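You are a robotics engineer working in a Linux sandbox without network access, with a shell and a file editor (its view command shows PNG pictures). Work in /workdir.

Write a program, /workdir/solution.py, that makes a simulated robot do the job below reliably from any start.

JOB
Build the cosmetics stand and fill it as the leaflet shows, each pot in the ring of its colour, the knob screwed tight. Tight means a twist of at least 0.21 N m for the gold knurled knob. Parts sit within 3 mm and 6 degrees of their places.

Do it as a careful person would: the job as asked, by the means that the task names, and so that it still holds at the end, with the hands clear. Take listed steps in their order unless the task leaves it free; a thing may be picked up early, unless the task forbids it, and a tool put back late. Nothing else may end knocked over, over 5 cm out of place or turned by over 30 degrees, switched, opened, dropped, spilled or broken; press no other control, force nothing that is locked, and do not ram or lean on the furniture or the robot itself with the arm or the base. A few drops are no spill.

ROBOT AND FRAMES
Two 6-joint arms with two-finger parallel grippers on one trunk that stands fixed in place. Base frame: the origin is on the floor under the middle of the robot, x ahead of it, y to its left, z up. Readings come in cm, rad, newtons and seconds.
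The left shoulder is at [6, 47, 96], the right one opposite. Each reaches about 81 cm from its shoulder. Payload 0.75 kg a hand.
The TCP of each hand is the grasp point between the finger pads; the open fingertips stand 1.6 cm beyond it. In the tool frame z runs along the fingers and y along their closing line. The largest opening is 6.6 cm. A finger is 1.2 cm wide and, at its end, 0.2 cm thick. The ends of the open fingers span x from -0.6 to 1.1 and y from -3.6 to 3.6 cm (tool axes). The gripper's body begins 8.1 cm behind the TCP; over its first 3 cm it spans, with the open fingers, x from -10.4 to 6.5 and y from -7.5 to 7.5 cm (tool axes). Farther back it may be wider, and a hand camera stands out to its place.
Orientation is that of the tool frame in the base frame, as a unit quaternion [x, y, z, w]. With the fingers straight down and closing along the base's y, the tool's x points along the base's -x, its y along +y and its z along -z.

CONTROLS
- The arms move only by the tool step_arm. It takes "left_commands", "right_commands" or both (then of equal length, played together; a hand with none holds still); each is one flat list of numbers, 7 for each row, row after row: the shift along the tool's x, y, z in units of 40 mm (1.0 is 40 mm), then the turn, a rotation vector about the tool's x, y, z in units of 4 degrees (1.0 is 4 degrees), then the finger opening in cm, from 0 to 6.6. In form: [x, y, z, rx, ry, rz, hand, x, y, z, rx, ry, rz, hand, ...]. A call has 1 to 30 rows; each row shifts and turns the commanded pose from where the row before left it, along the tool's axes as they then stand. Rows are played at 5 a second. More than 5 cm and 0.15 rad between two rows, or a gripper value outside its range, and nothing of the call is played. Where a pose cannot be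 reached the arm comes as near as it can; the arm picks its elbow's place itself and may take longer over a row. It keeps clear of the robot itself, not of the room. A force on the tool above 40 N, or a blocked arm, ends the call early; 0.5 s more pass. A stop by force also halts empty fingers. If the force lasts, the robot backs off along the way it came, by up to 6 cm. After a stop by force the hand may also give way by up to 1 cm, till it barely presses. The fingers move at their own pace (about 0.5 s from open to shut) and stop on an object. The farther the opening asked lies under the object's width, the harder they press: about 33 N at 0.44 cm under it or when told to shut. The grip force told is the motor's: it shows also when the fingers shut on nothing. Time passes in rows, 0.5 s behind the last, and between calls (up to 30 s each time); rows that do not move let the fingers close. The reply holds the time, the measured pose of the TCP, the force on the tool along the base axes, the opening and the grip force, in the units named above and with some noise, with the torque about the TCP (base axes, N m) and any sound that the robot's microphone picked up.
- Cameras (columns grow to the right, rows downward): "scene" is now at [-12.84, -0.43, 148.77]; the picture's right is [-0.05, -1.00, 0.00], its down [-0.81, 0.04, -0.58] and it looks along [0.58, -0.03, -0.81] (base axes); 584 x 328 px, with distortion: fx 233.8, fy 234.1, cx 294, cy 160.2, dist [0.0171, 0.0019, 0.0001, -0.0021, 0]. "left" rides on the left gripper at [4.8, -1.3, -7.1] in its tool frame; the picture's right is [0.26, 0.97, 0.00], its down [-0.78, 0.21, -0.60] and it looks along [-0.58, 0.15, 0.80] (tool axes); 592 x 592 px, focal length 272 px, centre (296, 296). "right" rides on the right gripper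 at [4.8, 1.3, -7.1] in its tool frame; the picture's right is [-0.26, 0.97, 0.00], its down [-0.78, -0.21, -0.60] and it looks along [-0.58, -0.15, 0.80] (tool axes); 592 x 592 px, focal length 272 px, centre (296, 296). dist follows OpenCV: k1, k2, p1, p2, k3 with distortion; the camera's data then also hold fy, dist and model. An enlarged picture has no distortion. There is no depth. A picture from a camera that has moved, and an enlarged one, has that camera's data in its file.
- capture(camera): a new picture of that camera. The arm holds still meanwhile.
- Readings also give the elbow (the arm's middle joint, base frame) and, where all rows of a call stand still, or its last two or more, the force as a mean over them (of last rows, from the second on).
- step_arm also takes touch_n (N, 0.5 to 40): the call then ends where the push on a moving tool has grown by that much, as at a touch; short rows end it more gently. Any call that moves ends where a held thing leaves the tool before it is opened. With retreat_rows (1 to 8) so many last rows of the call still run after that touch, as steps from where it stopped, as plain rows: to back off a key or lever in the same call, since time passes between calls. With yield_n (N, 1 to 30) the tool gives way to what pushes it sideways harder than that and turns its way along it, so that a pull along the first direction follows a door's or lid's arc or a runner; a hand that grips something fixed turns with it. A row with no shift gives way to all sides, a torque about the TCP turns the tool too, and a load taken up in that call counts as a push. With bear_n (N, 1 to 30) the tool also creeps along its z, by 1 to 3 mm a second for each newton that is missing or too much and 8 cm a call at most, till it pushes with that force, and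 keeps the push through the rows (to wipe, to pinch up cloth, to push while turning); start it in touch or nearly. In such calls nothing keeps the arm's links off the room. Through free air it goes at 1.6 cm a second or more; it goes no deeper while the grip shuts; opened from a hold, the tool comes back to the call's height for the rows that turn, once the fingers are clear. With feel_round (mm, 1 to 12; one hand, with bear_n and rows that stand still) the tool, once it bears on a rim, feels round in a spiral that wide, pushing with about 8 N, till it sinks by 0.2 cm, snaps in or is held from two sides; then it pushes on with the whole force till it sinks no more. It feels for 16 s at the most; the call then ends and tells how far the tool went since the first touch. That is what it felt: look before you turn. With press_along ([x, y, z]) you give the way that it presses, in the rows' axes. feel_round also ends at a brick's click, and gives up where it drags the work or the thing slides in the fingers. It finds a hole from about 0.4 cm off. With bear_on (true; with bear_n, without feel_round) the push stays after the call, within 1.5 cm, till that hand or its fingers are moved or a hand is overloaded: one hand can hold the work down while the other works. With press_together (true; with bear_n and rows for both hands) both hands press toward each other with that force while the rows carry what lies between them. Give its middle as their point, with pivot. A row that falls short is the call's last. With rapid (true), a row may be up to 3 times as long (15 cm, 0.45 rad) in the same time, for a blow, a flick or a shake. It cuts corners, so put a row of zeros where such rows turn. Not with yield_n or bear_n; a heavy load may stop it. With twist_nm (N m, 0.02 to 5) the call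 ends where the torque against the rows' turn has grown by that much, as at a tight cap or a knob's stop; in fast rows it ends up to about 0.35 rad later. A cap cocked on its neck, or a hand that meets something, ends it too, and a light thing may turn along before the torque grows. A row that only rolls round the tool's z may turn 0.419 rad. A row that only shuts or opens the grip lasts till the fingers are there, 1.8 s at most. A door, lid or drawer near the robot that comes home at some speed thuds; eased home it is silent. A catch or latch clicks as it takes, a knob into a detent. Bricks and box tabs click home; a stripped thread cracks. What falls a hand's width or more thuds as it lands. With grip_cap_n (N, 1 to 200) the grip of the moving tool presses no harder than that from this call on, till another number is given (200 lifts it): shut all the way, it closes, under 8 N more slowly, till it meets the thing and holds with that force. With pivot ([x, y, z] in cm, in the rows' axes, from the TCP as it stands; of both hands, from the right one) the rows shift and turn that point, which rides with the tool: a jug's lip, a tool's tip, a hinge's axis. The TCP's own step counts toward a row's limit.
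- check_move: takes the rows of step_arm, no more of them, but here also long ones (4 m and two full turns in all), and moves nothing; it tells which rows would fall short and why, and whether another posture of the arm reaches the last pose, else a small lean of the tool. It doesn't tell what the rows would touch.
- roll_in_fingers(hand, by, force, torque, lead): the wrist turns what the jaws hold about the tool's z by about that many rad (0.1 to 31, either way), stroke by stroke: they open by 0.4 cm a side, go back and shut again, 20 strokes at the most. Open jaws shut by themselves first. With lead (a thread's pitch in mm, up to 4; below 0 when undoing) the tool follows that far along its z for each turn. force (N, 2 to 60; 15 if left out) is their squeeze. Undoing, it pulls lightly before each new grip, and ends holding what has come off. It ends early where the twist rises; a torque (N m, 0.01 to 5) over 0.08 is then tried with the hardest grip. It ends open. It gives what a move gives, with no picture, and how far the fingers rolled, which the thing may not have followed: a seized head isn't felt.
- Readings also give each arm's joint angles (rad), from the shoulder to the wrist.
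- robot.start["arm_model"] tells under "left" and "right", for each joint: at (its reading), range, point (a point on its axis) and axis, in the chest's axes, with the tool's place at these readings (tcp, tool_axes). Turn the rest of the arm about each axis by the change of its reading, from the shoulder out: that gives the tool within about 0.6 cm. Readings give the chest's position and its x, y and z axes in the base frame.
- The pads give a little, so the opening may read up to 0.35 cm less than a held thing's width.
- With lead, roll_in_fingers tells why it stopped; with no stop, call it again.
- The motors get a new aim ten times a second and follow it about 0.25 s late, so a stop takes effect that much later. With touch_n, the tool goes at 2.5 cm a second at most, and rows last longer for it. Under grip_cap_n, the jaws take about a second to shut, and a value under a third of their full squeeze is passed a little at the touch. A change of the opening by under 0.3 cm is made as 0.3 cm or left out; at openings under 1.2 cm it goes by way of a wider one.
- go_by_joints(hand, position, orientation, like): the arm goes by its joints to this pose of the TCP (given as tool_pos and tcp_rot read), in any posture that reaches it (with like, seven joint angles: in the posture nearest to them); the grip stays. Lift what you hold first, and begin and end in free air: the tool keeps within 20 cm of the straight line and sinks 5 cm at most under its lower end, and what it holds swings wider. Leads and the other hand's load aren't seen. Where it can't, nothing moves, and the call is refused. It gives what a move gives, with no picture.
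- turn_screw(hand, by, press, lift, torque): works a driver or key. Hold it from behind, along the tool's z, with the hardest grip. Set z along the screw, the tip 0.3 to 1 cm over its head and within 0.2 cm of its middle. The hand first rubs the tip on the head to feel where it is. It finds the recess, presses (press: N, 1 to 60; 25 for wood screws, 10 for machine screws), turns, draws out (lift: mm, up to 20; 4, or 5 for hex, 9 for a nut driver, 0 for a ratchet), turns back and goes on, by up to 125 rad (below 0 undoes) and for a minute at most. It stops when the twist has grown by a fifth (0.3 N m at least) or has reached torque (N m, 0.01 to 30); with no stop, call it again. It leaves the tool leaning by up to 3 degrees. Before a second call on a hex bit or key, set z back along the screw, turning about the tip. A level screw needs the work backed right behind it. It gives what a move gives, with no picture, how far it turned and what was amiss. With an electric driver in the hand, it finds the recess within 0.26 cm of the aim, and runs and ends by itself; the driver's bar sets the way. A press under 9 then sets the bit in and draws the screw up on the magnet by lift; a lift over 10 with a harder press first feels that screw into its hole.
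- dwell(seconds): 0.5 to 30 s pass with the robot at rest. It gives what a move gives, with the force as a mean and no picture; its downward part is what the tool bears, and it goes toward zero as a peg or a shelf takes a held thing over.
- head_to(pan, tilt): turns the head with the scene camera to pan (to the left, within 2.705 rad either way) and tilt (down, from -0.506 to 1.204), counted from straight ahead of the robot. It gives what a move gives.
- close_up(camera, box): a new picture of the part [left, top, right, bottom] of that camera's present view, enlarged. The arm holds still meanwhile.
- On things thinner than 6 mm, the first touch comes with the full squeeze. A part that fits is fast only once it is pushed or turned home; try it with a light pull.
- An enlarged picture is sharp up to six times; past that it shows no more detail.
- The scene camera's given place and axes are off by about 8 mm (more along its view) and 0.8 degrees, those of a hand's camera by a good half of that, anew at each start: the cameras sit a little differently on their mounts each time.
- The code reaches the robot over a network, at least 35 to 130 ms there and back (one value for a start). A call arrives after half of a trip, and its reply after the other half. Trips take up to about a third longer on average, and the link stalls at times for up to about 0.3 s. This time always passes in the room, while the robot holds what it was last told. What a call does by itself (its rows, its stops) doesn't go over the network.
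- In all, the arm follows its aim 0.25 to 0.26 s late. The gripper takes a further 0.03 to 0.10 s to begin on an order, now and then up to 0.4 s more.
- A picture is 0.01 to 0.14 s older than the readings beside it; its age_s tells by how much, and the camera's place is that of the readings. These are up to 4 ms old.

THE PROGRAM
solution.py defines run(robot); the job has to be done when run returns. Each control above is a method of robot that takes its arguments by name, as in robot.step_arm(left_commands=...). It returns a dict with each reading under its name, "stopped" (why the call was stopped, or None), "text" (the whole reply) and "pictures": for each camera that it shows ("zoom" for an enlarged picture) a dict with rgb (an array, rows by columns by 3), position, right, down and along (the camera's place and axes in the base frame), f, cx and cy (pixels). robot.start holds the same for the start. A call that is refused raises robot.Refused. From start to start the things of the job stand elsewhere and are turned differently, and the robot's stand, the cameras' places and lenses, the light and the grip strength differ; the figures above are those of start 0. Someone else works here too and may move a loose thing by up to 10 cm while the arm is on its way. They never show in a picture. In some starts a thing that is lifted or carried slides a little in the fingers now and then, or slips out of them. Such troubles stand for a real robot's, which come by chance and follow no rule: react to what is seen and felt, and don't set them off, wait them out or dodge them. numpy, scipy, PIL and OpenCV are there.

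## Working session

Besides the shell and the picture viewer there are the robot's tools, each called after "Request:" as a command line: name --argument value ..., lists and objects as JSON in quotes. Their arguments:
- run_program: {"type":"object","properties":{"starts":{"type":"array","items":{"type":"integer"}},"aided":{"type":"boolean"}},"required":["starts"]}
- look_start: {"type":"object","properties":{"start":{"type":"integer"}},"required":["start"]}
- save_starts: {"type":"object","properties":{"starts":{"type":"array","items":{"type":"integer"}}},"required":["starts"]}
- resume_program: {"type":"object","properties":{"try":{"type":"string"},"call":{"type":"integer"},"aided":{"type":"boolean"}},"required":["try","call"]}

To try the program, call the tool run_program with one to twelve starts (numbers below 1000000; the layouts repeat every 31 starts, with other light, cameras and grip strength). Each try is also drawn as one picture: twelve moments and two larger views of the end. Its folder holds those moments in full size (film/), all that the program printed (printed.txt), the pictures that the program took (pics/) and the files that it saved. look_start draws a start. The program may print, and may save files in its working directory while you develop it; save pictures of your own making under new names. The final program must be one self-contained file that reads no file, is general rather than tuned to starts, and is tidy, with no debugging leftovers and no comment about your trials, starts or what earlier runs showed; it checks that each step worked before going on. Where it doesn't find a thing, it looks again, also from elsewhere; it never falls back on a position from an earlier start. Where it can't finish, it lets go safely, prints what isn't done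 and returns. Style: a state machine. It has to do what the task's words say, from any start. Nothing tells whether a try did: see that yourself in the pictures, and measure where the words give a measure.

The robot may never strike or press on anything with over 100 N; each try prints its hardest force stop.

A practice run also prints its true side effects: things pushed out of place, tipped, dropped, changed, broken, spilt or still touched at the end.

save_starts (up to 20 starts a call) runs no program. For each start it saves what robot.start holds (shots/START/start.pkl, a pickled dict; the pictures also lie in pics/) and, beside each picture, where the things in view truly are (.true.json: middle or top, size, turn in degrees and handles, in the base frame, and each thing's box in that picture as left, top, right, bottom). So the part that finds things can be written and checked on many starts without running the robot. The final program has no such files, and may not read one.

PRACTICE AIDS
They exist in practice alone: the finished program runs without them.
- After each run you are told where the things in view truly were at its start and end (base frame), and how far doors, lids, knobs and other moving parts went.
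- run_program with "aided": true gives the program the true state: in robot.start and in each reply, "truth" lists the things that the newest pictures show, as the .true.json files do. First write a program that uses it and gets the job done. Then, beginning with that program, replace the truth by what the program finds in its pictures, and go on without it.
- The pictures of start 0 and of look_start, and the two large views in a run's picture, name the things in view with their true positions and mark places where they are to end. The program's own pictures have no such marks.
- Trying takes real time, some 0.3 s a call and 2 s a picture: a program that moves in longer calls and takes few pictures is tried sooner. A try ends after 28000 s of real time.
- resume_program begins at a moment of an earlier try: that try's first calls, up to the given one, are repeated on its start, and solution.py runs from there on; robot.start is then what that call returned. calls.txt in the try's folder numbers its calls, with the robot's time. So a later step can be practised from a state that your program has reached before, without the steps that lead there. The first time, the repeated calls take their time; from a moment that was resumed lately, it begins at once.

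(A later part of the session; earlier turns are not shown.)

```bash
cd /workdir; cat src/a_geom.py src/b_shape.py src/c_parts.py
```

```text
from collections import Counter
from contextlib import suppress
from copy import copy
from dataclasses import dataclass, field
from enum import Enum, auto
from functools import cache, cached_property
from itertools import chain, permutations, product

import cv2
import numpy as np
from scipy.optimize import least_squares
from scipy.spatial.transform import Rotation

# ------------------------------------------------------------------ frames
# Lengths are in cm, angles in rad; a pose is a 4 x 4 matrix.

UP = np.array([0.0, 0.0, 1.0])
DEG = np.pi / 180


def pose(rot=None, pos=None):
    m = np.eye(4)
    if rot is not None:
        m[:3, :3] = rot
    if pos is not None:
        m[:3, 3] = pos
    return m


def shift(x=0.0, y=0.0, z=0.0):
    return pose(pos=(x, y, z))


def inverse(m):
    return pose(m[:3, :3].T, -m[:3, :3].T @ m[:3, 3])


def apply(m, points):
    return np.asarray(points, float) @ m[:3, :3].T + m[:3, 3]


def rot_y(a):
    c, s = np.cos(a), np.sin(a)
    return np.array([[c, 0, s], [0, 1, 0], [-s, 0, c]])


def rot_z(a):
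    c, s = np.cos(a), np.sin(a)
    return np.array([[c, -s, 0], [s, c, 0], [0, 0, 1]])


def spin(a):
    return pose(rot_z(a))


def rot_of(vector):
    return cv2.Rodrigues(np.asarray(vector, float))[0]


def vector_of(rot):
    return Rotation.from_matrix(rot).as_rotvec()


def norm(v):
    return float(np.linalg.norm(v))


def unit(v):
    return np.asarray(v, float) / (norm(v) + 1e-12)


def wrap(a, period=2 * np.pi):
    return (a + period / 2) % period - period / 2


def bearing(v):
    return float(np.arctan2(v[1], v[0]))


def yaw_of(m):
    return float(np.arctan2(m[1, 0] - m[0, 1], m[0, 0] + m[1, 1]))


def lean_of(m):
    return float(np.arccos(np.clip(m[2, 2], -1, 1)))


def upright(m, height):
    """A pose with its lean taken out, at a height."""
    return pose(rot_z(yaw_of(m)), (*m[:2, 3], height))


def turn_onto(a, b):
    """The least rotation that takes direction a to direction b."""
    axis = np.cross(a, b)
    return rot_of(unit(axis) * np.arctan2(norm(axis), np.dot(a, b)))


def nudged(m, step, about):
    """Pose m shifted by step[:3] and turned by step[3:] about a point, all in the outer frame."""
    rot = rot_of(step[3:])
    return pose(rot, about + step[:3] - rot @ about) @ m


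def step_between(a, b, about):
    """The step for which nudged(a, step, about) is b."""
    d = b @ inverse(a)
    return np.r_[apply(d, about) - about, vector_of(d[:3, :3])]


def blend(a, b, share):
    return nudged(a, step_between(a, b, a[:3, 3]) * share, a[:3, 3])


def apart(a, b):
    """The distance and the angle between two poses."""
    step = step_between(a, b, a[:3, 3])
    return norm(step[:3]), norm(step[3:])


# ------------------------------------------------------------------ shapes

class Shape:
    """A rigid thing: solids (tubes, boxes, balls) that take up room, and edges that show in pictures."""

    PITCH = 0.06
    SKIN = 0.02

    def __init__(self, balls=()):
        self.tubes, self.boxes, self.balls = np.zeros((0, 6)), np.zeros((0, 2, 3)), np.reshape(balls, (-1, 4))
        self.marks, self.walls, self.paints = np.zeros((0, 6)), [], []

    def line(self, a, b):
        a, b = np.array(a, float), np.array(b, float)
        n = int(norm(b - a) / self.PITCH + 1.37)
        t = (np.arange(n)[:, None] + 0.5) / n
        self.marks = np.r_[self.marks, np.c_[a + (b - a) * t, np.tile(unit(b - a), (n, 1))]]

    def loop(self, corners):
        for a, b in zip(corners, np.roll(corners, 1, axis=0)):
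            self.line(a, b)

    def square(self, half, z):
        self.loop([(half, half, z), (-half, half, z), (-half, -half, z), (half, -half, z)])

    def circle(self, r, z, at=(0, 0)):
        n = int(2 * np.pi * r / self.PITCH + 1.37)
        a = np.arange(n) * 2 * np.pi / n
        c, s = np.cos(a), np.sin(a)
        self.marks = np.r_[self.marks, np.c_[at[0] + r * c, at[1] + r * s, np.full(n, z), -s, c, np.zeros(n)]]

    def tube(self, inner, outer, low, high, at=(0, 0), outline=True):
        self.tubes = np.r_[self.tubes, [(*at, inner, outer, low, high)]]
        if outline:
            self.walls.append((*at, outer, low, high))

    def box(self, a, b, quarter=0, edges="top side bottom"):
        ends = np.array([a, b]) @ rot_z(quarter * np.pi / 2).T
        lo, hi = ends.min(0), ends.max(0)
        self.boxes = np.r_[self.boxes, [(lo, hi)]]
        ring = np.array([(lo[0], lo[1], 0), (hi[0], lo[1], 0), (hi[0], hi[1], 0), (lo[0], hi[1], 0)])
        bottom, top = ring + lo[2] * UP, ring + hi[2] * UP
        if "top" in edges:
            self.loop(top)
        if "bottom" in edges:
            self.loop(bottom)
        if "side" in edges:
            for p, q in zip(bottom, top):
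                self.line(p, q)

    def paint(self, colour, start, end):
        """Notes the colour of a round surface that runs from one (radius, height) to another."""
        share, a = (np.arange(60) + 0.5) / 60, np.arange(60) * 2.39996
        r, z = (np.array(start) + share[:, None] * np.subtract(end, start)).T
        self.paints.append((colour, np.c_[r * np.cos(a), r * np.sin(a), z]))

    @cached_property
    def bounds(self):
        """The lowest and the highest corner of a box round all solids."""
        x, y, _, r, low, high = self.tubes.T
        ends = np.r_[np.c_[x - r, y - r, low], np.c_[x + r, y + r, high], self.boxes.reshape(-1, 3),
                     self.balls[:, :3] - self.balls[:, 3:], self.balls[:, :3] + self.balls[:, 3:]]
        return np.array([ends.min(0), ends.max(0)])

    def distance(self, points, within=np.inf):
        """Each point's distance from the solids; beyond `within` it may be told too small."""
        out = box_distance(points, self.bounds[None])[:, 0]
        near = out < within
        if near.any():
            p = points[near]
            x, y, inner, outer, low, high = self.tubes.T
            r = np.hypot(p[:, :1] - x, p[:, 1:2] - y)
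            side = np.maximum(np.where(inner > 0, inner - r, -np.inf), r - outer)
            end = np.maximum(low - p[:, 2:], p[:, 2:] - high)
            tubes = np.hypot(side.clip(0), end.clip(0)) + np.maximum(side, end).clip(max=0)
            balls = np.linalg.norm(p[:, None] - self.balls[:, :3], axis=2) - self.balls[:, 3]
            out[near] = np.c_[tubes, box_distance(p, self.boxes), balls].min(1)
        return out

    def edges(self, eye):
        """Points and tangents of all edges, with the outlines of round walls as seen from eye."""
        out = [self.marks]
        for x, y, r, low, high in self.walls:
            n = int((high - low) / self.PITCH + 1.37)
            z = low + (high - low) * (np.arange(n) + 0.5) / n
            to_eye = eye[:2] - (x, y)
            half = np.arccos(min(r / (norm(to_eye) + 1e-9), 1.0))
            for a in bearing(to_eye) + np.array([half, -half]):
                rows = np.tile([x + r * np.cos(a), y + r * np.sin(a), 0, 0, 0, 1.0], (n, 1))
                rows[:, 2] = z
                out.append(rows)
        return np.concatenate(out)

    def hides(self, points, eye, skin=SKIN):
        """Which points this shape hides from eye; a skin below 0 makes its solids larger."""
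        ray = eye - points
        ray[np.abs(ray) < 1e-9] = 1e-9
        hidden = crosses(points, ray, self.bounds[None], min(skin, 0))
        if not hidden.any():
            return hidden
        p, ray = points[hidden], ray[hidden]
        x, y, inner, outer, low, high = self.tubes.T
        ta, tb = (low + skin - p[:, 2:]) / ray[:, 2:], (high - skin - p[:, 2:]) / ray[:, 2:]
        px, py, a = p[:, :1] - x, p[:, 1:2] - y, ray[:, :1] ** 2 + ray[:, 1:2] ** 2
        mid = -(px * ray[:, :1] + py * ray[:, 1:2]) / a
        miss = px ** 2 + py ** 2 - mid ** 2 * a
        wide = np.sqrt(np.maximum((outer - skin) ** 2 - miss, 0) / a)
        bore = np.sqrt(np.maximum(np.where(inner > 0, inner + skin, 0) ** 2 - miss, 0) / a)
        enter = np.maximum(np.minimum(ta, tb), mid - wide).clip(0)
        leave = np.minimum(np.maximum(ta, tb), mid + wide).clip(max=1)
        by_tubes = ((enter < leave) & ((enter < mid - bore) | (leave > mid + bore))).any(1)
        to_balls = self.balls[:, :3] - p[:, None]
        along = ((to_balls * ray[:, None]).sum(2) / (ray ** 2).sum(1, keepdims=True)).clip(0, 1)
        by_balls = (np.linalg.norm(to_balls - along[..., None] * ray[:, None], axis=2) < self.balls[:, 3] - skin).any(1)
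        hidden[hidden] = by_tubes | by_balls | crosses(p, ray, self.boxes, skin)
        return hidden


def box_distance(points, boxes):
    out = np.maximum(boxes[:, 0] - points[:, None], points[:, None] - boxes[:, 1])
    return np.linalg.norm(out.clip(0), axis=2) + out.max(2, initial=-np.inf).clip(max=0)


def crosses(points, rays, boxes, skin):
    """Which of the stretches from points along rays pass through any of the boxes."""
    ta = (boxes[:, 0] + skin - points[:, None]) / rays[:, None]
    tb = (boxes[:, 1] - skin - points[:, None]) / rays[:, None]
    return (np.minimum(ta, tb).max(2, initial=0) < np.maximum(ta, tb).min(2, initial=1)).any(1)


# ------------------------------------------------------------------ the parts
# A part's frame stands at the middle of its base, with z up its axis.

TABLE, MAT = 74.0, 75.0
MAT_HALF = np.array([15.45, 38.95])
RACKS = np.array([(8.6, y, 0) for y in (-15.0, -19.0, -23.0, -27.0)])
RAILS = np.array([-2.2, 16.0, 0.7])
RING_CIRCLE, SOCKET_CIRCLE = 5.7, 5.0
PLATE, SQUARE_TOP, POST_TOP = 0.99, 10.19, 20.6
DIVIDER_MIDDLE = 5.24
FINGERTIP = 1.6


def diagonal(k, radius):
    return rot_z((k + 0.5) * np.pi / 2)[:2, 0] * radius


def add_pan(s, inner, outer, plate, rim, under=0.0, bore=0.0):
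    s.tube(bore, outer - under, 0, plate, outline=False)
    s.tube(inner, outer, under, rim)
    for r, z in ((outer, rim), (inner, rim), (inner, max(plate, 0.5)), (outer, under)):
        s.circle(r, z)


def add_ring(s, inner, outer, low, high, at=(0, 0), chamfer=0.1):
    s.tube(inner, outer, low, high - chamfer, at)
    s.tube(inner + chamfer, outer, low, high, at, outline=False)
    for r, z in ((outer, high), (outer, low), (inner, low), (inner + chamfer, high), (inner, high - chamfer)):
        s.circle(r, z, at)


def add_square_hub(s, low, high):
    s.box((-1.3, -1.3, low), (1.3, 1.3, high))
    s.square(0.655, high)


def ring_points(k):
    """Points on top of one of the foot's coloured rings."""
    a = np.linspace(0, 2 * np.pi, 40)
    return np.c_[diagonal(k, RING_CIRCLE) + 2.27 * np.c_[np.cos(a), np.sin(a)], np.full(40, 1.59)]


def pan_shape():
    """What of the foot looks the same however it is turned."""
    s = Shape()
    add_pan(s, 9.2, 9.5, PLATE, 2.08, 0.28)
    return s


def foot_shape():
    s = pan_shape()
    for k in range(4):
        add_ring(s, 2.064, 2.4, PLATE, 1.59, diagonal(k, RING_CIRCLE))
        for side in (1, -1):
            s.box((8.32, side * 0.255, PLATE), (9.12, side * 0.54, 1.96), k, "top side")
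    s.box((-0.478, -0.478, PLATE), (0.478, 0.478, SQUARE_TOP))
    s.tube(0, 0.426, SQUARE_TOP, 18.59)
    s.tube(0, 0.395, 18.59, POST_TOP - 0.1)
    s.circle(0.426, 18.59)
    s.circle(0.3, POST_TOP)
    s.paint("white", (2.0, PLATE), (9.0, PLATE))
    return s


def column_shape():
    s = Shape()
    add_square_hub(s, 0, 7.0)
    for k in range(4):
        for side in (1, -1):
            s.box((1.3, side * 0.244, 0), (1.99, side * 0.549, 7.0), k)
    s.paint("white", (0.85, 7.0), (1.2, 7.0))
    return s


def pot_shape(colour):
    s = Shape()
    s.tube(0, 2.0, 0, 4.08)
    s.tube(0, 1.85, 0, 4.2, outline=False)
    for r, z in ((2.0, 0.05), (2.0, 1.0), (2.0, 2.32), (2.0, 2.87), (1.85, 4.2)):
        s.circle(r, z)
    s.paint(colour, (0.5, 4.2), (1.8, 4.2))
    s.paint(colour, (2.0, 2.5), (2.0, 4.0))
    return s


def divider_shape():
    s = Shape()
    s.box((-3.8, -0.2, 0), (3.8, 0.2, 6.0))
    s.paints.append(("pale", np.array(list(product(np.linspace(-3.3, 3.3, 7), (-0.2, 0.2), (3.5, 4.5, 5.5, 6.0))))))
    return s


def tray_shape():
    s = Shape()
    add_pan(s, 6.93, 7.2, 0.5, 1.0, 0.2, 0.6)
    for k in range(4):
        add_ring(s, 1.04, 1.345, 0.5, 2.1, diagonal(k, SOCKET_CIRCLE))
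    add_square_hub(s, 0.5, 2.6)
    s.paint("white", (2.0, 0.5), (6.8, 0.5))
    return s


def lipstick_shape():
    s = Shape()
    s.tube(0, 1.0, 0, 7.1)
    s.tube(0, 0.89, 0, 7.2, outline=False)
    for r, z in ((1.0, 0), (1.0, 2.6), (0.89, 7.2)):
        s.circle(r, z)
    s.paint("gold", (1.0, 0.2), (1.0, 2.4))
    s.paint("red", (1.0, 2.8), (1.0, 7.1))
    return s


def spacer_shape():
    s = Shape()
    add_ring(s, 0.47, 1.1, 0, 6.6)
    s.paint("gold", (1.1, 0.1), (1.1, 6.5))
    return s


def washer_shape():
    s = Shape()
    add_ring(s, 0.44, 1.2, 0, 0.4, chamfer=0.07)
    s.paint("white", (0.65, 0.4), (1.05, 0.4))
    return s


def dish_shape():
    s = Shape()
    add_pan(s, 5.1, 5.37, 0.3, 1.3, 0.39, 0.47)
    add_ring(s, 0.47, 1.32, 0.3, 1.5)
    s.paint("pink", (1.7, 0.5), (4.9, 0.5))
    return s


def knob_shape():
    s = Shape()
    s.tube(0, 0.98, 0, 0.94)
    s.tube(0, 1.45, 0.94, 2.17)
    s.tube(0, 1.08, 2.17, 2.55, outline=False)
    for r, z in ((0.98, 0), (1.45, 0.94), (1.45, 2.17), (1.08, 2.55)):
        s.circle(r, z)
    s.paint("gold", (1.45, 1.0), (1.45, 2.1))
    s.paint("gold", (1.4, 2.2), (0.9, 2.55))
    return s


def mat_shape():
    s = Shape()
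    s.box((*-MAT_HALF, TABLE - MAT), (*MAT_HALF, 0), edges="top")
    return s


def racks_shape():
    """The dividers' racks, in the mat's frame."""
    s = Shape()
    for middle, y, _ in RACKS:
        for x in (middle - 2.65, middle + 2.65):
            for side in (1, -1):
                s.box((x - 0.55, y + side * 0.25, 0), (x + 0.55, y + side * 0.55, 1.5), edges="")
    return s


def rails_shape():
    """The rails that bear the washer, in its frame."""
    s = Shape()
    for side in (1, -1):
        s.box((side * 0.55, -1.9, -RAILS[2]), (side * 0.85, 1.9, 0), edges="")
    return s


def block(a, b):
    s = Shape()
    s.box(a, b, edges="")
    return s


def room_shapes():
    """The table, the walls of its alcove and the room that the leaflet takes, in the mat's frame."""
    return [block((-22.5, -62, -9), (49, 62, TABLE - MAT)), block((-22.5, -75, -9), (60, -61.5, 150)),
            block((-60, 61.5, -9), (60, 75, 150)), block((21, -36, -1), (49, 24, 30))]


def platform_shape():
    """The robot's own platform, in the base frame."""
    return block((-30, -60, 70), (17.5, 60, 83))


@dataclass(eq=False)
class Grip:
    """A way to hold a part: the tool's pose in the part's frame, and the part's width there."""
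    tool: np.ndarray
    width: float
    cost: float


def grips(width, height, bite, tilts, x=0.0, about=0.0, cost=0.0):
    """Grips that cross the part's axis at a height, a bite behind the fingertips; the first tilt is the best."""
    return [Grip(shift(x, 0, height) @ spin(about * DEG) @ pose(rot_y(np.pi - t * DEG)) @ shift(z=bite - FINGERTIP),
                 width, cost + 0.3 * k) for k, t in enumerate(tilts)]


@dataclass(eq=False)
class Kind:
    name: str
    shape: Shape
    folds: int            # turns about its axis that leave it the same; 0 for a round part
    colour: str
    patch: tuple          # the height and the radius of what has that colour
    level: float          # the height of its seat on the stand
    mouths: list          # for each guide on its way down to the seat: where on its x axis it enters, and how high
    grips: list
    can_lie: bool = False
    drop: float = 0.0     # how far over its seat it is let go
    squeeze: float = 200  # the hardest grip, in N, that it is given
    play: tuple = (0.07, 0.07, 0.4)   # how near the hand has to bring it over a guide

    @property
    def radius(self):
        return float(self.shape.bounds[1, 0])

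    @property
    def half_width(self):
        return float(self.shape.bounds[1, 1])

    @property
    def height(self):
        return float(self.shape.bounds[1, 2])

    @property
    def middle(self):
        return UP * min(self.height / 2, self.patch[0])

    @property
    def turns(self):
        return TURNS[::len(TURNS) // (self.folds or len(TURNS))]

    @property
    def depth(self):
        """How far it goes down from the first guide to its seat."""
        return self.mouths[0][1] - self.level

    @cached_property
    def outline(self):
        """Some points all over it."""
        return self.shape.marks[::max(len(self.shape.marks) // 110, 1), :3]

    def turned_like(self, place, other):
        """A pose that is the same as place to this part, turned about its axis to be nearest to another."""
        turn = yaw_of(inverse(place) @ other)
        return place @ spin(turn - wrap(turn, 2 * np.pi / self.folds) if self.folds else turn)


TURNS = np.array([spin(a * DEG) for a in range(0, 360, 15)])
LYING = (55, 62, 75, 90, -90, 110, -110, 125, -125)
ROUND_POST, SQUARE_POST = (0, POST_TOP), (0, SQUARE_TOP)
FOOT = Kind("foot", foot_shape(), 4, "white", (1.0, 8.0), 0, [],
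            grips(0.8, 19.2, 1.3, (30, 15, 45, 0, 58)) + grips(0.8, 20.1, 0.55, (20, 0, 35, 50), cost=2))
COLUMN = Kind("column", column_shape(), 4, "white", (7.0, 1.6), PLATE, [ROUND_POST, SQUARE_POST],
              grips(3.98, 5.5, 1.6, (57, 65, 73)) + grips(3.68, 5.5, 1.9, (57, 65, 73), about=45, cost=1.5)
              + grips(3.98, 5.5, 1.2, (30, 45) + LYING, cost=3), True)
POTS = [Kind(f"{colour} pot", pot_shape(colour), 0, colour, (3.8, 1.9), PLATE, [(0, 1.59)],
             grips(4.0, 3.2, 1.2, (30, 20, 42, 10, 52)) + grips(4.0, 2.7, 0.8, LYING, cost=2), True, squeeze=3.5)
        for colour in ("blue", "purple", "green", "yellow")]
DIVIDER = Kind("divider", divider_shape(), 2, "pink", (6.0, 1.0), PLATE, [(-3.5, 7.99), (3.5, 2.08)],
               grips(0.4, 4.9, 1.4, (40, 50, 32, 60), x=-1.8), play=(0.07, 0.025, 0.4))
TRAY = Kind("tray", tray_shape(), 4, "white", (0.5, 6.0), 7.99, [ROUND_POST, SQUARE_POST],
            grips(2.6, 1.95, 0.9, (35, 42, 28, 50)))
LIPSTICK = Kind("lipstick", lipstick_shape(), 0, "red", (4.9, 1.6), 8.49, [(0, 10.09)],
                grips(2.0, 5.8, 1.3, (35, 25, 45, 12, 55, 65)) + grips(2.0, 5.2, 0.45, LYING, cost=2), True, squeeze=12)
SPACER = Kind("spacer", spacer_shape(), 0, "gold", (3.3, 1.8), 10.59, [ROUND_POST],
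              grips(2.2, 5.5, 1.3, (35, 45, 25, 55, 65, 75)) + grips(2.2, 5.0, 0.5, LYING, cost=2), True)
DISH = Kind("dish", dish_shape(), 0, "pink", (0.6, 4.8), 17.19, [ROUND_POST],
            grips(2.64, 1.3, 0.45, (28, 20, 36, 45, 52)))
WASHER = Kind("washer", washer_shape(), 0, "white", (0.4, 1.1), 18.69, [ROUND_POST],
              grips(2.4, 0.2, 0.3, (20, 10, 30, 40)), drop=0.8)
KNOB = Kind("knob", knob_shape(), 0, "gold", (1.8, 1.4), 19.09, [ROUND_POST],
            grips(2.9, 1.6, 0.9, (0,)) + grips(2.9, 1.6, 0.7, (30, 42, 52), cost=1))
LEAFLET = [[COLUMN], POTS, [DIVIDER] * 4, [TRAY], [LIPSTICK] * 4, [SPACER], [DISH], [WASHER], [KNOB]]
```

```bash
cd /workdir; cat src/d_vision.py src/e_arm.py
```

```text
# ------------------------------------------------------------------ pictures

def camera_pose(picture):
    axes = np.array([picture["right"], picture["down"], picture["along"]]).T
    return pose(Rotation.from_matrix(axes).as_matrix(), picture["position"])


def stitched(tiles):
    """One picture out of enlarged ones that were taken from the same place."""
    f = np.mean([t["f"] for t in tiles])
    centres = [np.array([t["cx"], t["cy"]]) for t in tiles]
    low = np.min([-c / t["f"] for t, c in zip(tiles, centres)], 0)
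    high = np.max([(t["rgb"].shape[1::-1] - c) / t["f"] for t, c in zip(tiles, centres)], 0)
    size = ((high - low) * f).astype(int)
    rgb = np.zeros((size[1], size[0], 3), np.uint8)
    for t, c in zip(tiles, centres):
        scale = f / t["f"]
        warp = np.c_[np.eye(2) * scale, (0.5 - c) * scale - low * f - 0.5]
        cv2.warpAffine(np.asarray(t["rgb"], np.uint8), warp, size.tolist(), rgb, cv2.INTER_LINEAR, cv2.BORDER_TRANSPARENT)
    return dict(tiles[0], rgb=rgb, f=f, cx=-low[0] * f, cy=-low[1] * f)


class View:
    """One picture without distortion, and the pose of its camera (z along the view)."""

    BINS = 8

    def __init__(self, picture):
        self.f, self.centre = picture["f"], np.array([picture["cx"], picture["cy"]]) - 0.5
        self.rgb = np.ascontiguousarray(picture["rgb"], np.uint8)
        self.pose = camera_pose(picture)
        self.size = np.array(self.rgb.shape[1::-1])
        tone = (np.arange(256, dtype=np.float32) / 255 + 0.01) ** 0.65 * 255
        self.tone = cv2.GaussianBlur(tone[self.rgb], (0, 0), 0.9)
        gx = cv2.Sobel(self.tone, cv2.CV_32F, 1, 0) / 8
        gy = cv2.Sobel(self.tone, cv2.CV_32F, 0, 1) / 8
        xx, yy, xy = (gx * gx).sum(2), (gy * gy).sum(2), (gx * gy).sum(2)
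        self.slope = np.sqrt((xx + yy + np.hypot(xx - yy, 2 * xy)) / 2)
        self.facing = np.arctan2(2 * xy, xx - yy) / 2
        self.grain = float(np.clip(np.percentile(self.slope[::3, ::3], 35), 0.5, 3.0))
        self._gaps = None

    @property
    def eye(self):
        return self.pose[:3, 3]

    def project(self, points):
        """Pixels and depths of points."""
        local = (np.asarray(points, float) - self.eye) @ self.pose[:3, :3]
        depth = np.maximum(local[..., 2:], 1e-3)
        return self.centre + self.f * local[..., :2] / depth, depth[..., 0]

    def shows(self, pixels, border=2):
        return ((pixels >= border) & (pixels <= self.size - 1 - border)).all(-1)

    def ground(self, pixels, height):
        """Where the rays through these pixels meet a level plane."""
        flat = (np.asarray(pixels, float) - self.centre) / self.f
        rays = np.concatenate([flat, np.ones_like(flat[..., :1])], -1) @ self.pose[:3, :3].T
        return self.eye + rays * (height - self.eye[2]) / rays[..., 2:]

    def sample(self, image, points):
        """The values of an image of this view where it shows a table of points; 0 outside it."""
        at = self.project(points)[0].clip(-9999, 9999).astype(np.float32)
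        return cv2.remap(image, at[..., 0], at[..., 1], cv2.INTER_LINEAR)

    def gaps(self):
        """For each edge direction, every pixel's distance from the next edge of that direction."""
        if self._gaps is None:
            rows, cols = np.indices(self.slope.shape, np.float32)
            dx, dy = np.cos(self.facing), np.sin(self.facing)
            ridge = self.slope > 2.2 * self.grain + 0.6
            for s in (1, -1):
                ridge &= self.slope >= cv2.remap(self.slope, cols + s * dx, rows + s * dy, cv2.INTER_LINEAR)
            _, labels, stats, _ = cv2.connectedComponentsWithStats(ridge.astype(np.uint8))
            ridge &= stats[labels, cv2.CC_STAT_AREA] >= 6
            maps = []
            for b in range(self.BINS):
                alike = np.abs(wrap(self.facing - b * np.pi / self.BINS, np.pi)) < 0.33
                maps.append(cv2.distanceTransform((~(ridge & alike)).astype(np.uint8), cv2.DIST_L2, 3))
            self._gaps = np.minimum(maps, 200)
        return self._gaps

    def crossings(self, pixels, normals, reach):
        """Edges met along each normal: their offsets in pixels and their weights (0 where there is none)."""
        steps = np.arange(-reach - 2, reach + 3)
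        tangents = normals[:, ::-1] * (1, -1)
        profile = 0
        for along in (-1.5, 0, 1.5):
            at = ((pixels + along * tangents)[:, None] + steps[:, None] * normals[:, None]).astype(np.float32)
            profile = profile + cv2.remap(self.tone, at[..., 0], at[..., 1], cv2.INTER_LINEAR,
                                          borderMode=cv2.BORDER_REPLICATE) / 3
        slope = np.linalg.norm(profile[:, 2:] - profile[:, :-2], axis=2) / 2
        before, here, after = slope[:, :-2], slope[:, 1:-1], slope[:, 2:]
        peak = (here >= before) & (here > after) & (here > 1.5 * self.grain + 0.4)
        offsets = steps[2:-2] + np.clip((after - before) / (2 * (2 * here - before - after) + 1e-6), -0.5, 0.5)
        return offsets, np.where(peak, here ** 2 / (here ** 2 + (3 * self.grain + 1) ** 2), 0)


def hidden(points, eye, bodies, skin):
    """Which points the bodies (shapes with their poses) hide from eye."""
    out = np.zeros(len(points), bool)
    if len(points):
        middle = points.mean(0)
        ray, size = middle - eye, np.linalg.norm(points - middle, axis=1).max()
        for shape, place in bodies:
            to_body = apply(place, shape.bounds.mean(0)) - eye
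            aside = norm(to_body - ray * min(max(to_body @ ray / (ray @ ray), 0), 1))
            if aside < size + norm(shape.bounds[1] - shape.bounds[0]) / 2:
                back = inverse(place)
                out[~out] = shape.hides(apply(back, points[~out]), apply(back, eye), skin)
    return out


def visible_edges(view, bodies, others, spacing):
    """Points and tangents of the edges of bodies that the view can show, some spacing pixels apart."""
    found = []
    for shape, place in bodies:
        rows = shape.edges(apply(inverse(place), view.eye))
        points, tangents = apply(place, rows[:, :3]), rows[:, 3:] @ place[:3, :3].T
        pixels, depth = view.project(points)
        length = np.linalg.norm(view.project(points + tangents * Shape.PITCH)[0] - pixels, axis=1)
        keep = view.shows(pixels) & (depth > 1) & ((np.arange(len(rows)) * 0.618034) % 1 < length / spacing)
        found.append(np.c_[points, tangents][keep])
    found = np.concatenate(found)
    for group, skin in ((bodies, Shape.SKIN), (others, -0.05)):
        found = found[~hidden(found[:, :3], view.eye, group, skin)]
    return found[:, :3], found[:, 3:]


def image_motion(view, points, tangents, about):
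    """Pixels, edge normals, and how the pixels move with a step of the body (see nudged)."""
    pixels, depth = view.project(points)
    flat = (pixels - view.centre) / view.f
    axes = view.pose[:3, :3].T
    by_shift = (axes[:2] - flat[..., None] * axes[2]) * (view.f / depth)[:, None, None]
    along = (by_shift * tangents[:, None]).sum(2)
    normals = along[:, ::-1] * (1, -1) / (np.linalg.norm(along, axis=1, keepdims=True) + 1e-9)
    return pixels, normals, np.concatenate([by_shift, np.cross((points - about)[:, None], by_shift)], 2)


def spread(place=0.0, height=None, lean=0.0, yaw=None):
    """A square root of the covariance of a step: cm sideways and upward, degrees of lean and yaw."""
    height, yaw = place if height is None else height, lean if yaw is None else yaw
    return np.diag([place, place, height, lean * DEG, lean * DEG, yaw * DEG])


@dataclass
class Fit:
    pose: np.ndarray
    match: float          # share of the visible edges that the pictures show
    count: int            # number of edge points that could be seen
    doubt: np.ndarray     # standard error of the step at the body's middle


def best_of(fits):
    return max(fits, key=lambda fit: fit.match)


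class Fitter:
    """Finds the pose of rigidly joined shapes from their edges in some views."""

    def __init__(self, views, bodies, others=(), middle=(0, 0, 0)):
        self.views, self.bodies, self.others, self.middle = views, bodies, list(others), middle
        self.rng = np.random.default_rng(0)

    def edges(self, view, place, spacing):
        return visible_edges(view, [(s, place @ m) for s, m in self.bodies], self.others, spacing)

    def search(self, guess, root, keep):
        """The best few poses near a guess, by annealed sampling."""
        about = apply(guess, self.middle)
        tables = []
        for view in self.views:
            points, tangents = self.edges(view, guess, 5)
            pick = self.rng.permutation(len(points))[:260 // len(self.views)]
            if len(pick) > 5:
                pixels, normals, motion = image_motion(view, points[pick], tangents[pick], about)
                bins = np.round(np.arctan2(normals[:, 1], normals[:, 0]) / np.pi * View.BINS).astype(int)
                tables.append((view, pixels, (motion @ root).astype(np.float32), bins % View.BINS))
        if not tables:
            return [guess]
        size = root.shape[1]
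        cloud = self.rng.normal(size=(2500, size)).astype(np.float32)
        stiff = sum(np.einsum("nij,nik->jk", m, m) / len(m) for _, _, m, _ in tables) / len(tables)
        blur = np.sqrt(np.trace(stiff)) / 4
        for _ in range(9):
            blur = max(blur, 1.2)
            score = -0.004 * (cloud ** 2).sum(1)
            for view, pixels, motion, bins in tables:
                at = np.rint(pixels[..., None] + motion @ cloud.T).astype(int)
                gap = view.gaps()[bins[:, None], at[:, 1].clip(0, view.size[1] - 1),
                                  at[:, 0].clip(0, view.size[0] - 1)]
                score += (1 / (1 + (gap / blur) ** 2)).mean(0) / len(tables)
            cloud = cloud[np.argsort(-score)[:70]]
            if blur <= 1.2:
                break
            scatter = np.linalg.cholesky(np.linalg.inv(stiff / (1.3 * blur) ** 2 + 4 * np.eye(size)))
            noise = self.rng.normal(size=(1050, size)) @ scatter.T
            cloud = np.r_[cloud, np.tile(cloud, (15, 1)) + noise].astype(np.float32)
            blur *= 0.62
        best = []
        for c in cloud:
            if len(best) < keep and all((c - b) @ stiff @ (c - b) > 9 for b in best):
                best.append(c)
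        return [nudged(guess, root @ b, about) for b in best]

    def refine(self, place, guess, root, widths=(5.0, 3.0, 1.8, 1.0)):
        """Robust least squares on the edge offsets, with the guess and its spread as a prior."""
        about = apply(guess, self.middle)
        z = np.linalg.lstsq(root, step_between(guess, place, about), rcond=None)[0]
        match, count, system = 0.0, 0, np.eye(len(z))
        for width in widths:
            place = nudged(guess, root @ z, about)
            reach, rows, offsets, weights = int(2 * width + 2), [], [], []
            for view in self.views:
                points, tangents = self.edges(view, place, 5)
                if len(points):
                    pixels, normals, motion = image_motion(view, points, tangents, apply(place, self.middle))
                    o, w = view.crossings(pixels, normals, reach)
                    rows.append((motion * normals[..., None]).sum(1) @ root)
                    offsets.append(o)
                    weights.append(w)
            if not rows:
                break
            rows, offsets, weights = np.concatenate(rows), np.concatenate(offsets), np.concatenate(weights)
            index, change = np.arange(len(rows)), np.zeros(len(z))
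            for _ in range(5):
                miss = offsets - (rows @ change)[:, None]
                pull = weights / (1 + (miss / width) ** 2) ** 2
                best = pull.argmax(1)
                w = pull[index, best] / (2.5 * width) ** 2
                system = rows.T @ (rows * w[:, None]) + np.eye(len(z))
                change = np.linalg.solve(system, rows.T @ (w * offsets[index, best]) - z)
            z = z + change
            miss = offsets - (rows @ change)[:, None]
            match, count = float((np.sqrt(weights) * np.exp(-(miss / 1.5) ** 4)).max(1).mean()), len(rows)
        doubt = np.sqrt(np.diag(root @ np.linalg.solve(system, root.T)))
        return Fit(nudged(guess, root @ z, about), match, count, doubt)

    def find(self, guess, root, keep=3):
        return best_of(self.refine(p, guess, root) for p in self.search(guess, root, keep))


# ------------------------------------------------------------------ arms

class Trouble(Exception):
    """A step did not work as planned."""


class Linkage:
    """Kinematics and bulk of one arm; joint angles are counted alike on both sides."""

    UPPER, CRANK, FORE, HAND = np.hypot(30, 6), np.arctan2(6, 30), 30.0, 19.97
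    REACH = 59.0
    LOW = np.array([-2.0, -1.60, 0.15, -2.6, 0.25, -2.9])
    HIGH = np.array([2.0, 1.15, 2.80, 2.6, 2.05, 2.9])

    def __init__(self, hand, chest):
        self.hand, self.base = hand, shift(*np.add(chest, (6, 47 * hand, 0)))
        self.finger = np.array([(x, r + 0.05 * (FINGERTIP - z), z, r)
                                for z in (1.45, 1.0, 0.4, -0.3, -1.1, -2.0, -3.0, -4.2, -5.5, -7.0)
                                for r in [np.interp(z, (-4, 1.6), (1.05, 0.13))]
                                for half in [np.interp(z, (-6, -5, 1.6), (2.0, 2.7, 0.6)) - r]
                                for x in np.linspace(-half, half, 4 if z > -2.5 else 3)])
        self.palm = np.array([(x, y, -9.3, 1.7) for x in (-1.2, 1.2) for y in np.linspace(-6.2, 6.2, 7)]
                             + [(-1.4, y, -12.0, 3.1) for y in (-1.5, 1.5)]
                             + [(x, y, -12.3, 2.6) for x in (-5.5, -7.5, -9.5) for y in (-1, 1)]
                             + [(3.5, -1.4 * hand, -9.0, 1.5), (5.4, -1.45 * hand, -7.9, 1.8), (0, 0, -16, 3.8)])

    def chain(self, q):
        """The tool's pose, and the places of wrist and elbow."""
        waist = self.base[:3, :3] @ rot_z(q[0])
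        elbow = self.base[:3, 3] + waist @ rot_y(q[1] + self.CRANK)[:, 2] * self.UPPER
        fore = waist @ rot_y(q[1] + q[2])
        wrist = elbow + fore[:, 2] * self.FORE
        rot = fore @ rot_z(q[3]) @ rot_y(q[4]) @ rot_z(q[5])
        return pose(rot, wrist + rot[:, 2] * self.HAND), wrist, elbow

    def tool(self, q):
        return self.chain(q)[0]

    def wrist(self, tools):
        """The wrist's place, counted from the shoulder."""
        return (tools[..., :3, 3] - tools[..., :3, 2] * self.HAND - self.base[:3, 3]) @ self.base[:3, :3]

    def posture(self, tools):
        """The joint angles for each tool pose, with the wrist bent forward."""
        w = self.wrist(tools)
        span = np.linalg.norm(w, axis=-1)
        waist = np.arctan2(w[..., 1], w[..., 0])
        bend = np.arccos(np.clip((span ** 2 - self.UPPER ** 2 - self.FORE ** 2) / (2 * self.UPPER * self.FORE), -1, 1))
        upper = np.arccos(w[..., 2] / span) - np.arctan2(self.FORE * np.sin(bend), self.UPPER + self.FORE * np.cos(bend))
        cw, sw, cp, sp = np.cos(waist), np.sin(waist), np.cos(upper + bend), np.sin(upper + bend)
        fore = np.stack([np.stack(axis, -1) for axis in
                         ((cw * cp, sw * cp, -sp), (-sw, cw, 0 * sw), (cw * sp, sw * sp, cp))], -2)
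        r = fore @ self.base[:3, :3].T @ tools[..., :3, :3]
        return np.stack([waist, upper - self.CRANK, bend + self.CRANK, np.arctan2(r[..., 1, 2], r[..., 0, 2]),
                         np.arccos(np.clip(r[..., 2, 2], -1, 1)), np.arctan2(r[..., 2, 1], -r[..., 2, 0])], -1)

    def reaches(self, tools, spare=0.0):
        q = self.posture(tools)
        within = ((q > self.LOW + 0.1 * spare) & (q < self.HIGH - 0.1 * spare)).all(-1)
        return within & (np.linalg.norm(self.wrist(tools), axis=-1) < self.REACH - spare)

    def fingers(self, opening):
        """Balls (middle and radius) that fill the fingers, in the tool's frame."""
        one = self.finger + (0, opening / 2, 0, 0)
        return np.r_[one, one * (1, -1, 1, 1)]

    def bulk(self, q, opening, load=()):
        """Balls that fill the forearm, the gripper and its load, in the base frame."""
        tool, wrist, elbow = self.chain(q)
        hand = np.r_[self.fingers(opening), self.palm, np.reshape(load, (-1, 4))]
        fore = np.c_[np.linspace(wrist, elbow, 6), np.full(6, 4.3)]
        return np.r_[np.c_[apply(tool, hand[:, :3]), hand[:, 3]], fore]


class Arm(Linkage):
    """One arm with its gripper and camera. Poses are true ones; `read` is the arm as its motors tell it."""

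    OPEN, EMPTY = 6.6, 0.15
    SAG = np.array([0, 0.015, 0.010, 0, 0, 0])
    BACK_OFF = np.array([0.009, 0.032, 0.018, 0, 0, 0])
    SLACK = 1.0           # how far the command has to rise before a hand that came down follows

    def __init__(self, robot, side, chest):
        super().__init__(1 if side == "left" else -1, chest)
        self.robot, self.side, self.read = robot, side, Linkage(self.hand, chest)
        self.offsets, self.mount_error, self.mount, self.lens = np.zeros(6), np.eye(4), None, None
        self.take_readings(robot.start)
        self.aim, self.opening = self.read_pose, self.OPEN
        self.park = self.posture(pose(rot_y(np.pi), (24, 39 * self.hand, 109)))

    def take_readings(self, reply):
        turn, place, self.width = (reply[f"{self.side}_{name}"] for name in ("tcp_rot", "tool_pos", "gripper_width"))
        self.read_pose = pose(Rotation.from_quat(turn).as_matrix(), place)

    def find_mount(self):
        """Notes where the readings put the camera on the resting hand."""
        self.call("dwell", seconds=1.0)
        before = self.read_pose
        self.lens = self.robot.capture(camera=self.side)["pictures"][self.side]
        self.call("dwell", seconds=0.5)
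        self.mount = inverse(blend(before, self.read_pose, 0.5)) @ camera_pose(self.lens)

    @property
    def joints(self):
        return self.read.posture(self.read_pose) + self.offsets

    @property
    def pose(self):
        return self.tool(self.joints)

    def aim_for(self, true):
        """The command for a true pose, if the joints give way as they do now."""
        return self.read.tool(self.posture(true) - self.joints + self.read.posture(self.aim))

    def as_read(self, move):
        return self.read_pose[:3, :3] @ self.pose[:3, :3].T @ move

    def screen(self):
        """The fingers, as they hide things from the hand's own camera."""
        return Shape(self.fingers(self.width)), self.pose

    def look(self, points=None, margin=0.0):
        """A view of the hand's camera: the whole picture, or enlarged round some points."""
        box = None
        if points is not None:
            local = apply(inverse(self.pose @ self.mount_error @ self.mount), points)
            depth = np.maximum(local[:, 2:], 2.0)
            pixels = self.lens["f"] * local[:, :2] / depth + (self.lens["cx"], self.lens["cy"])
            whole = self.lens["rgb"].shape[0]
            size = max(np.ptp(pixels, axis=0).max() + 2 * margin * self.lens["f"] / depth.min(), whole / 4)
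            if size < 0.85 * whole:
                corner = ((pixels.min(0) + pixels.max(0) - size) / 2).clip(0, whole - size - 0.1)
                box = np.r_[corner, corner + size].round(1).tolist()
        if box:
            view = View(self.robot.close_up(camera=self.side, box=box)["pictures"]["zoom"])
        else:
            view = View(self.robot.capture(camera=self.side)["pictures"][self.side])
        self.read_pose = view.pose @ inverse(self.mount)
        view.pose = self.pose @ self.mount_error @ self.mount
        return view

    def call(self, control, **arguments):
        try:
            reply = getattr(self.robot, control)(**arguments)
        except self.robot.Refused as refusal:
            self.aim = self.read_pose
            raise Trouble(f"the {self.side} arm refused a move: {refusal}")
        self.take_readings(reply)
        return reply

    def play(self, aims, **options):
        """Steps the command through these poses, one row each."""
        for first in range(0, len(aims), 30):
            rows = []
            for aim in aims[first:first + 30]:
                step = inverse(self.aim) @ aim
                move, turn = (step[:3, 3] / 4).round(3), (vector_of(step[:3, :3]) / (4 * DEG)).round(3)
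                self.aim = self.aim @ pose(rot_of(turn * 4 * DEG), move * 4)
                rows += [*move.tolist(), *turn.tolist(), float(self.opening)]
            reply = self.call("step_arm", **{f"{self.side}_commands": rows}, **options)
            if reply["stopped"]:
                self.aim = self.read_pose
                raise Trouble(f"the {self.side} arm stopped: {reply['stopped']}")

    @staticmethod
    def paced(path, shift_step, turn_step):
        """Poses along a path (a function of the share of the way), at most these steps apart, easing in and out."""
        shares = np.linspace(0, 1, 25)
        poses = [path(share) for share in shares]
        steps = np.array([step_between(a, b, a[:3, 3]) for a, b in zip(poses, poses[1:])])
        sizes = np.maximum(np.linalg.norm(steps[:, :3], axis=1) / shift_step, np.linalg.norm(steps[:, 3:], axis=1) / turn_step)
        way = np.r_[0, np.cumsum(sizes + 1e-6)]
        speeds = np.ones(int(way[-1]) + (3 if way[-1] > 2 else 1))
        if len(speeds) > 3:
            speeds[[0, 1, -2, -1]] = 0.3, 0.7, 0.7, 0.3
        return [path(share) for share in np.interp(np.cumsum(speeds) / speeds.sum() * way[-1], way, shares)]

    def travel(self, postures, speed=1.0):
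        """Goes through these postures, with all joints moving evenly between them."""
        aims, here = [], self.read.posture(self.aim)
        for q in postures:
            there = q - self.offsets - self.SAG
            aims += self.paced(lambda share: self.read.tool(here + share * (there - here)), 4.4 * speed, 0.13 * speed)
            here = there
        self.play(aims)
        if norm(self.pose[:3, 3] - self.tool(postures[-1])[:3, 3]) > 4:
            self.aim = self.read_pose
            raise Trouble(f"the {self.side} arm fell short")

    def glide(self, *moves, step=1.5, **options):
        """Shifts the tool along straight lines."""
        aims = [self.aim]
        for move in map(self.as_read, moves):
            start = aims[-1]
            aims += self.paced(lambda share: shift(*move * share) @ start, step, 1.0)
        self.play(aims[1:], **options)

    def steer(self, target, step=2.0):
        """Moves and turns the tool in a straight line to a pose."""
        start = self.pose
        self.play(self.paced(lambda share: self.aim_for(blend(start, target, share)), step, 0.04 * step))

    def settle(self, frame, target, play, onward=-UP, rounds=6):
        """Brings a frame that rides with the tool to a target pose, and tells whether it is within the play.

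        The joints stick, so each try comes from the same side, the one from which the tool is to go onward.
        """
        tool = target @ inverse(frame)
        turns_back = self.posture(shift(*onward) @ tool) - self.posture(tool) < (-0.001, -np.inf, -0.003, 0, 0, 0)
        back_off = np.where(turns_back, -self.BACK_OFF, self.BACK_OFF)
        for done in range(rounds + 1):
            here = self.pose @ frame
            miss = step_between(here, target, here[:3, 3])
            square = norm(miss[3:]) < 0.6 * DEG or done > 2
            near = norm(miss[:3] @ target[:3, :3] / play) < 1
            if done == rounds or done and square and near:
                return near
            if square:
                aim = shift(*self.as_read(miss[:3]) * (0.75 if done > 1 else 1)) @ self.aim
            else:
                aim = self.aim_for(tool)
            q = self.read.posture(aim)
            back = shift(*self.read.chain(q - back_off)[1] - self.read.chain(q)[1]) @ aim
            start = self.aim
            away = self.paced(lambda share: blend(start, back, share), 2.0, 0.08)
            self.play([*(away if len(away) > 1 else [blend(start, back, 0.5), back]), blend(back, aim, 0.5), aim, aim])

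    def feel(self, width, force):
        """Presses what the hand holds down, and feels round for a hole in a spiral of this width in mm."""
        before = self.read_pose
        self.play([self.aim] * 2, bear_n=force, feel_round=width, press_along=(-self.pose[2, :3]).round(3).tolist())
        self.aim = shift(*(self.read_pose - before)[:3, 3]) @ self.aim

    def grip(self, opening, **options):
        self.opening = opening
        self.play([self.aim], **options)

    def swing(self, q):
        """Goes by the joints to a posture."""
        aim = self.read.tool(q)
        signs = np.array([-self.hand, 1, 1, -self.hand, 1, -self.hand])
        reply = self.call("go_by_joints", hand=self.side, position=aim[:3, 3].tolist(),
                          orientation=Rotation.from_matrix(aim[:3, :3]).as_quat().tolist(),
                          like=np.insert(q * signs, 2, 0).tolist())
        self.aim = self.read_pose if reply["stopped"] else aim
        if reply["stopped"]:
            raise Trouble(f"the {self.side} arm stopped: {reply['stopped']}")

    def stow(self):
        """Goes to the parking posture without knowing the room: folded close when it starts on the outer side."""
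        q = self.joints
        if q[0] * self.hand > -0.1:
            folded = np.array([q[0], -0.87, 1.9, 0, 1.95, np.pi / 2 * self.hand])
            self.swing(folded)
            self.swing(np.r_[self.park[0], folded[1:]])
        elif self.pose[2, 3] < self.tool(self.park)[2, 3] - 3:
            self.swing(np.minimum(q + (0, -0.22, 0, 0, 0.22, 0), self.HIGH))
        self.swing(self.park)


class Head:
    """The scene camera, which stays turned to the table."""

    def __init__(self, robot, pan):
        self.robot, self.correction = robot, np.eye(4)
        robot.head_to(pan=pan, tilt=0.9)
        self.whole = View(robot.capture(camera="scene")["pictures"]["scene"])

    def look(self, points, columns=1, rows=1):
        """A view round some points, stitched from enlarged pictures."""
        pixels = self.whole.project(apply(inverse(self.correction), points))[0]
        low, high = pixels.min(0).clip(0, self.whole.size - 20), pixels.max(0).clip(20, self.whole.size)
        tile, tiles = (high - low) / (columns, rows), []
        for at in np.ndindex(columns, rows):
            box = np.r_[(low + tile * at - 3).clip(0), np.minimum(low + tile * at + tile + 3, self.whole.size)]
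            tiles.append(self.robot.close_up(camera="scene", box=box.tolist())["pictures"]["zoom"])
        view = View(stitched(tiles))
        view.pose = self.correction @ view.pose
        return view
```

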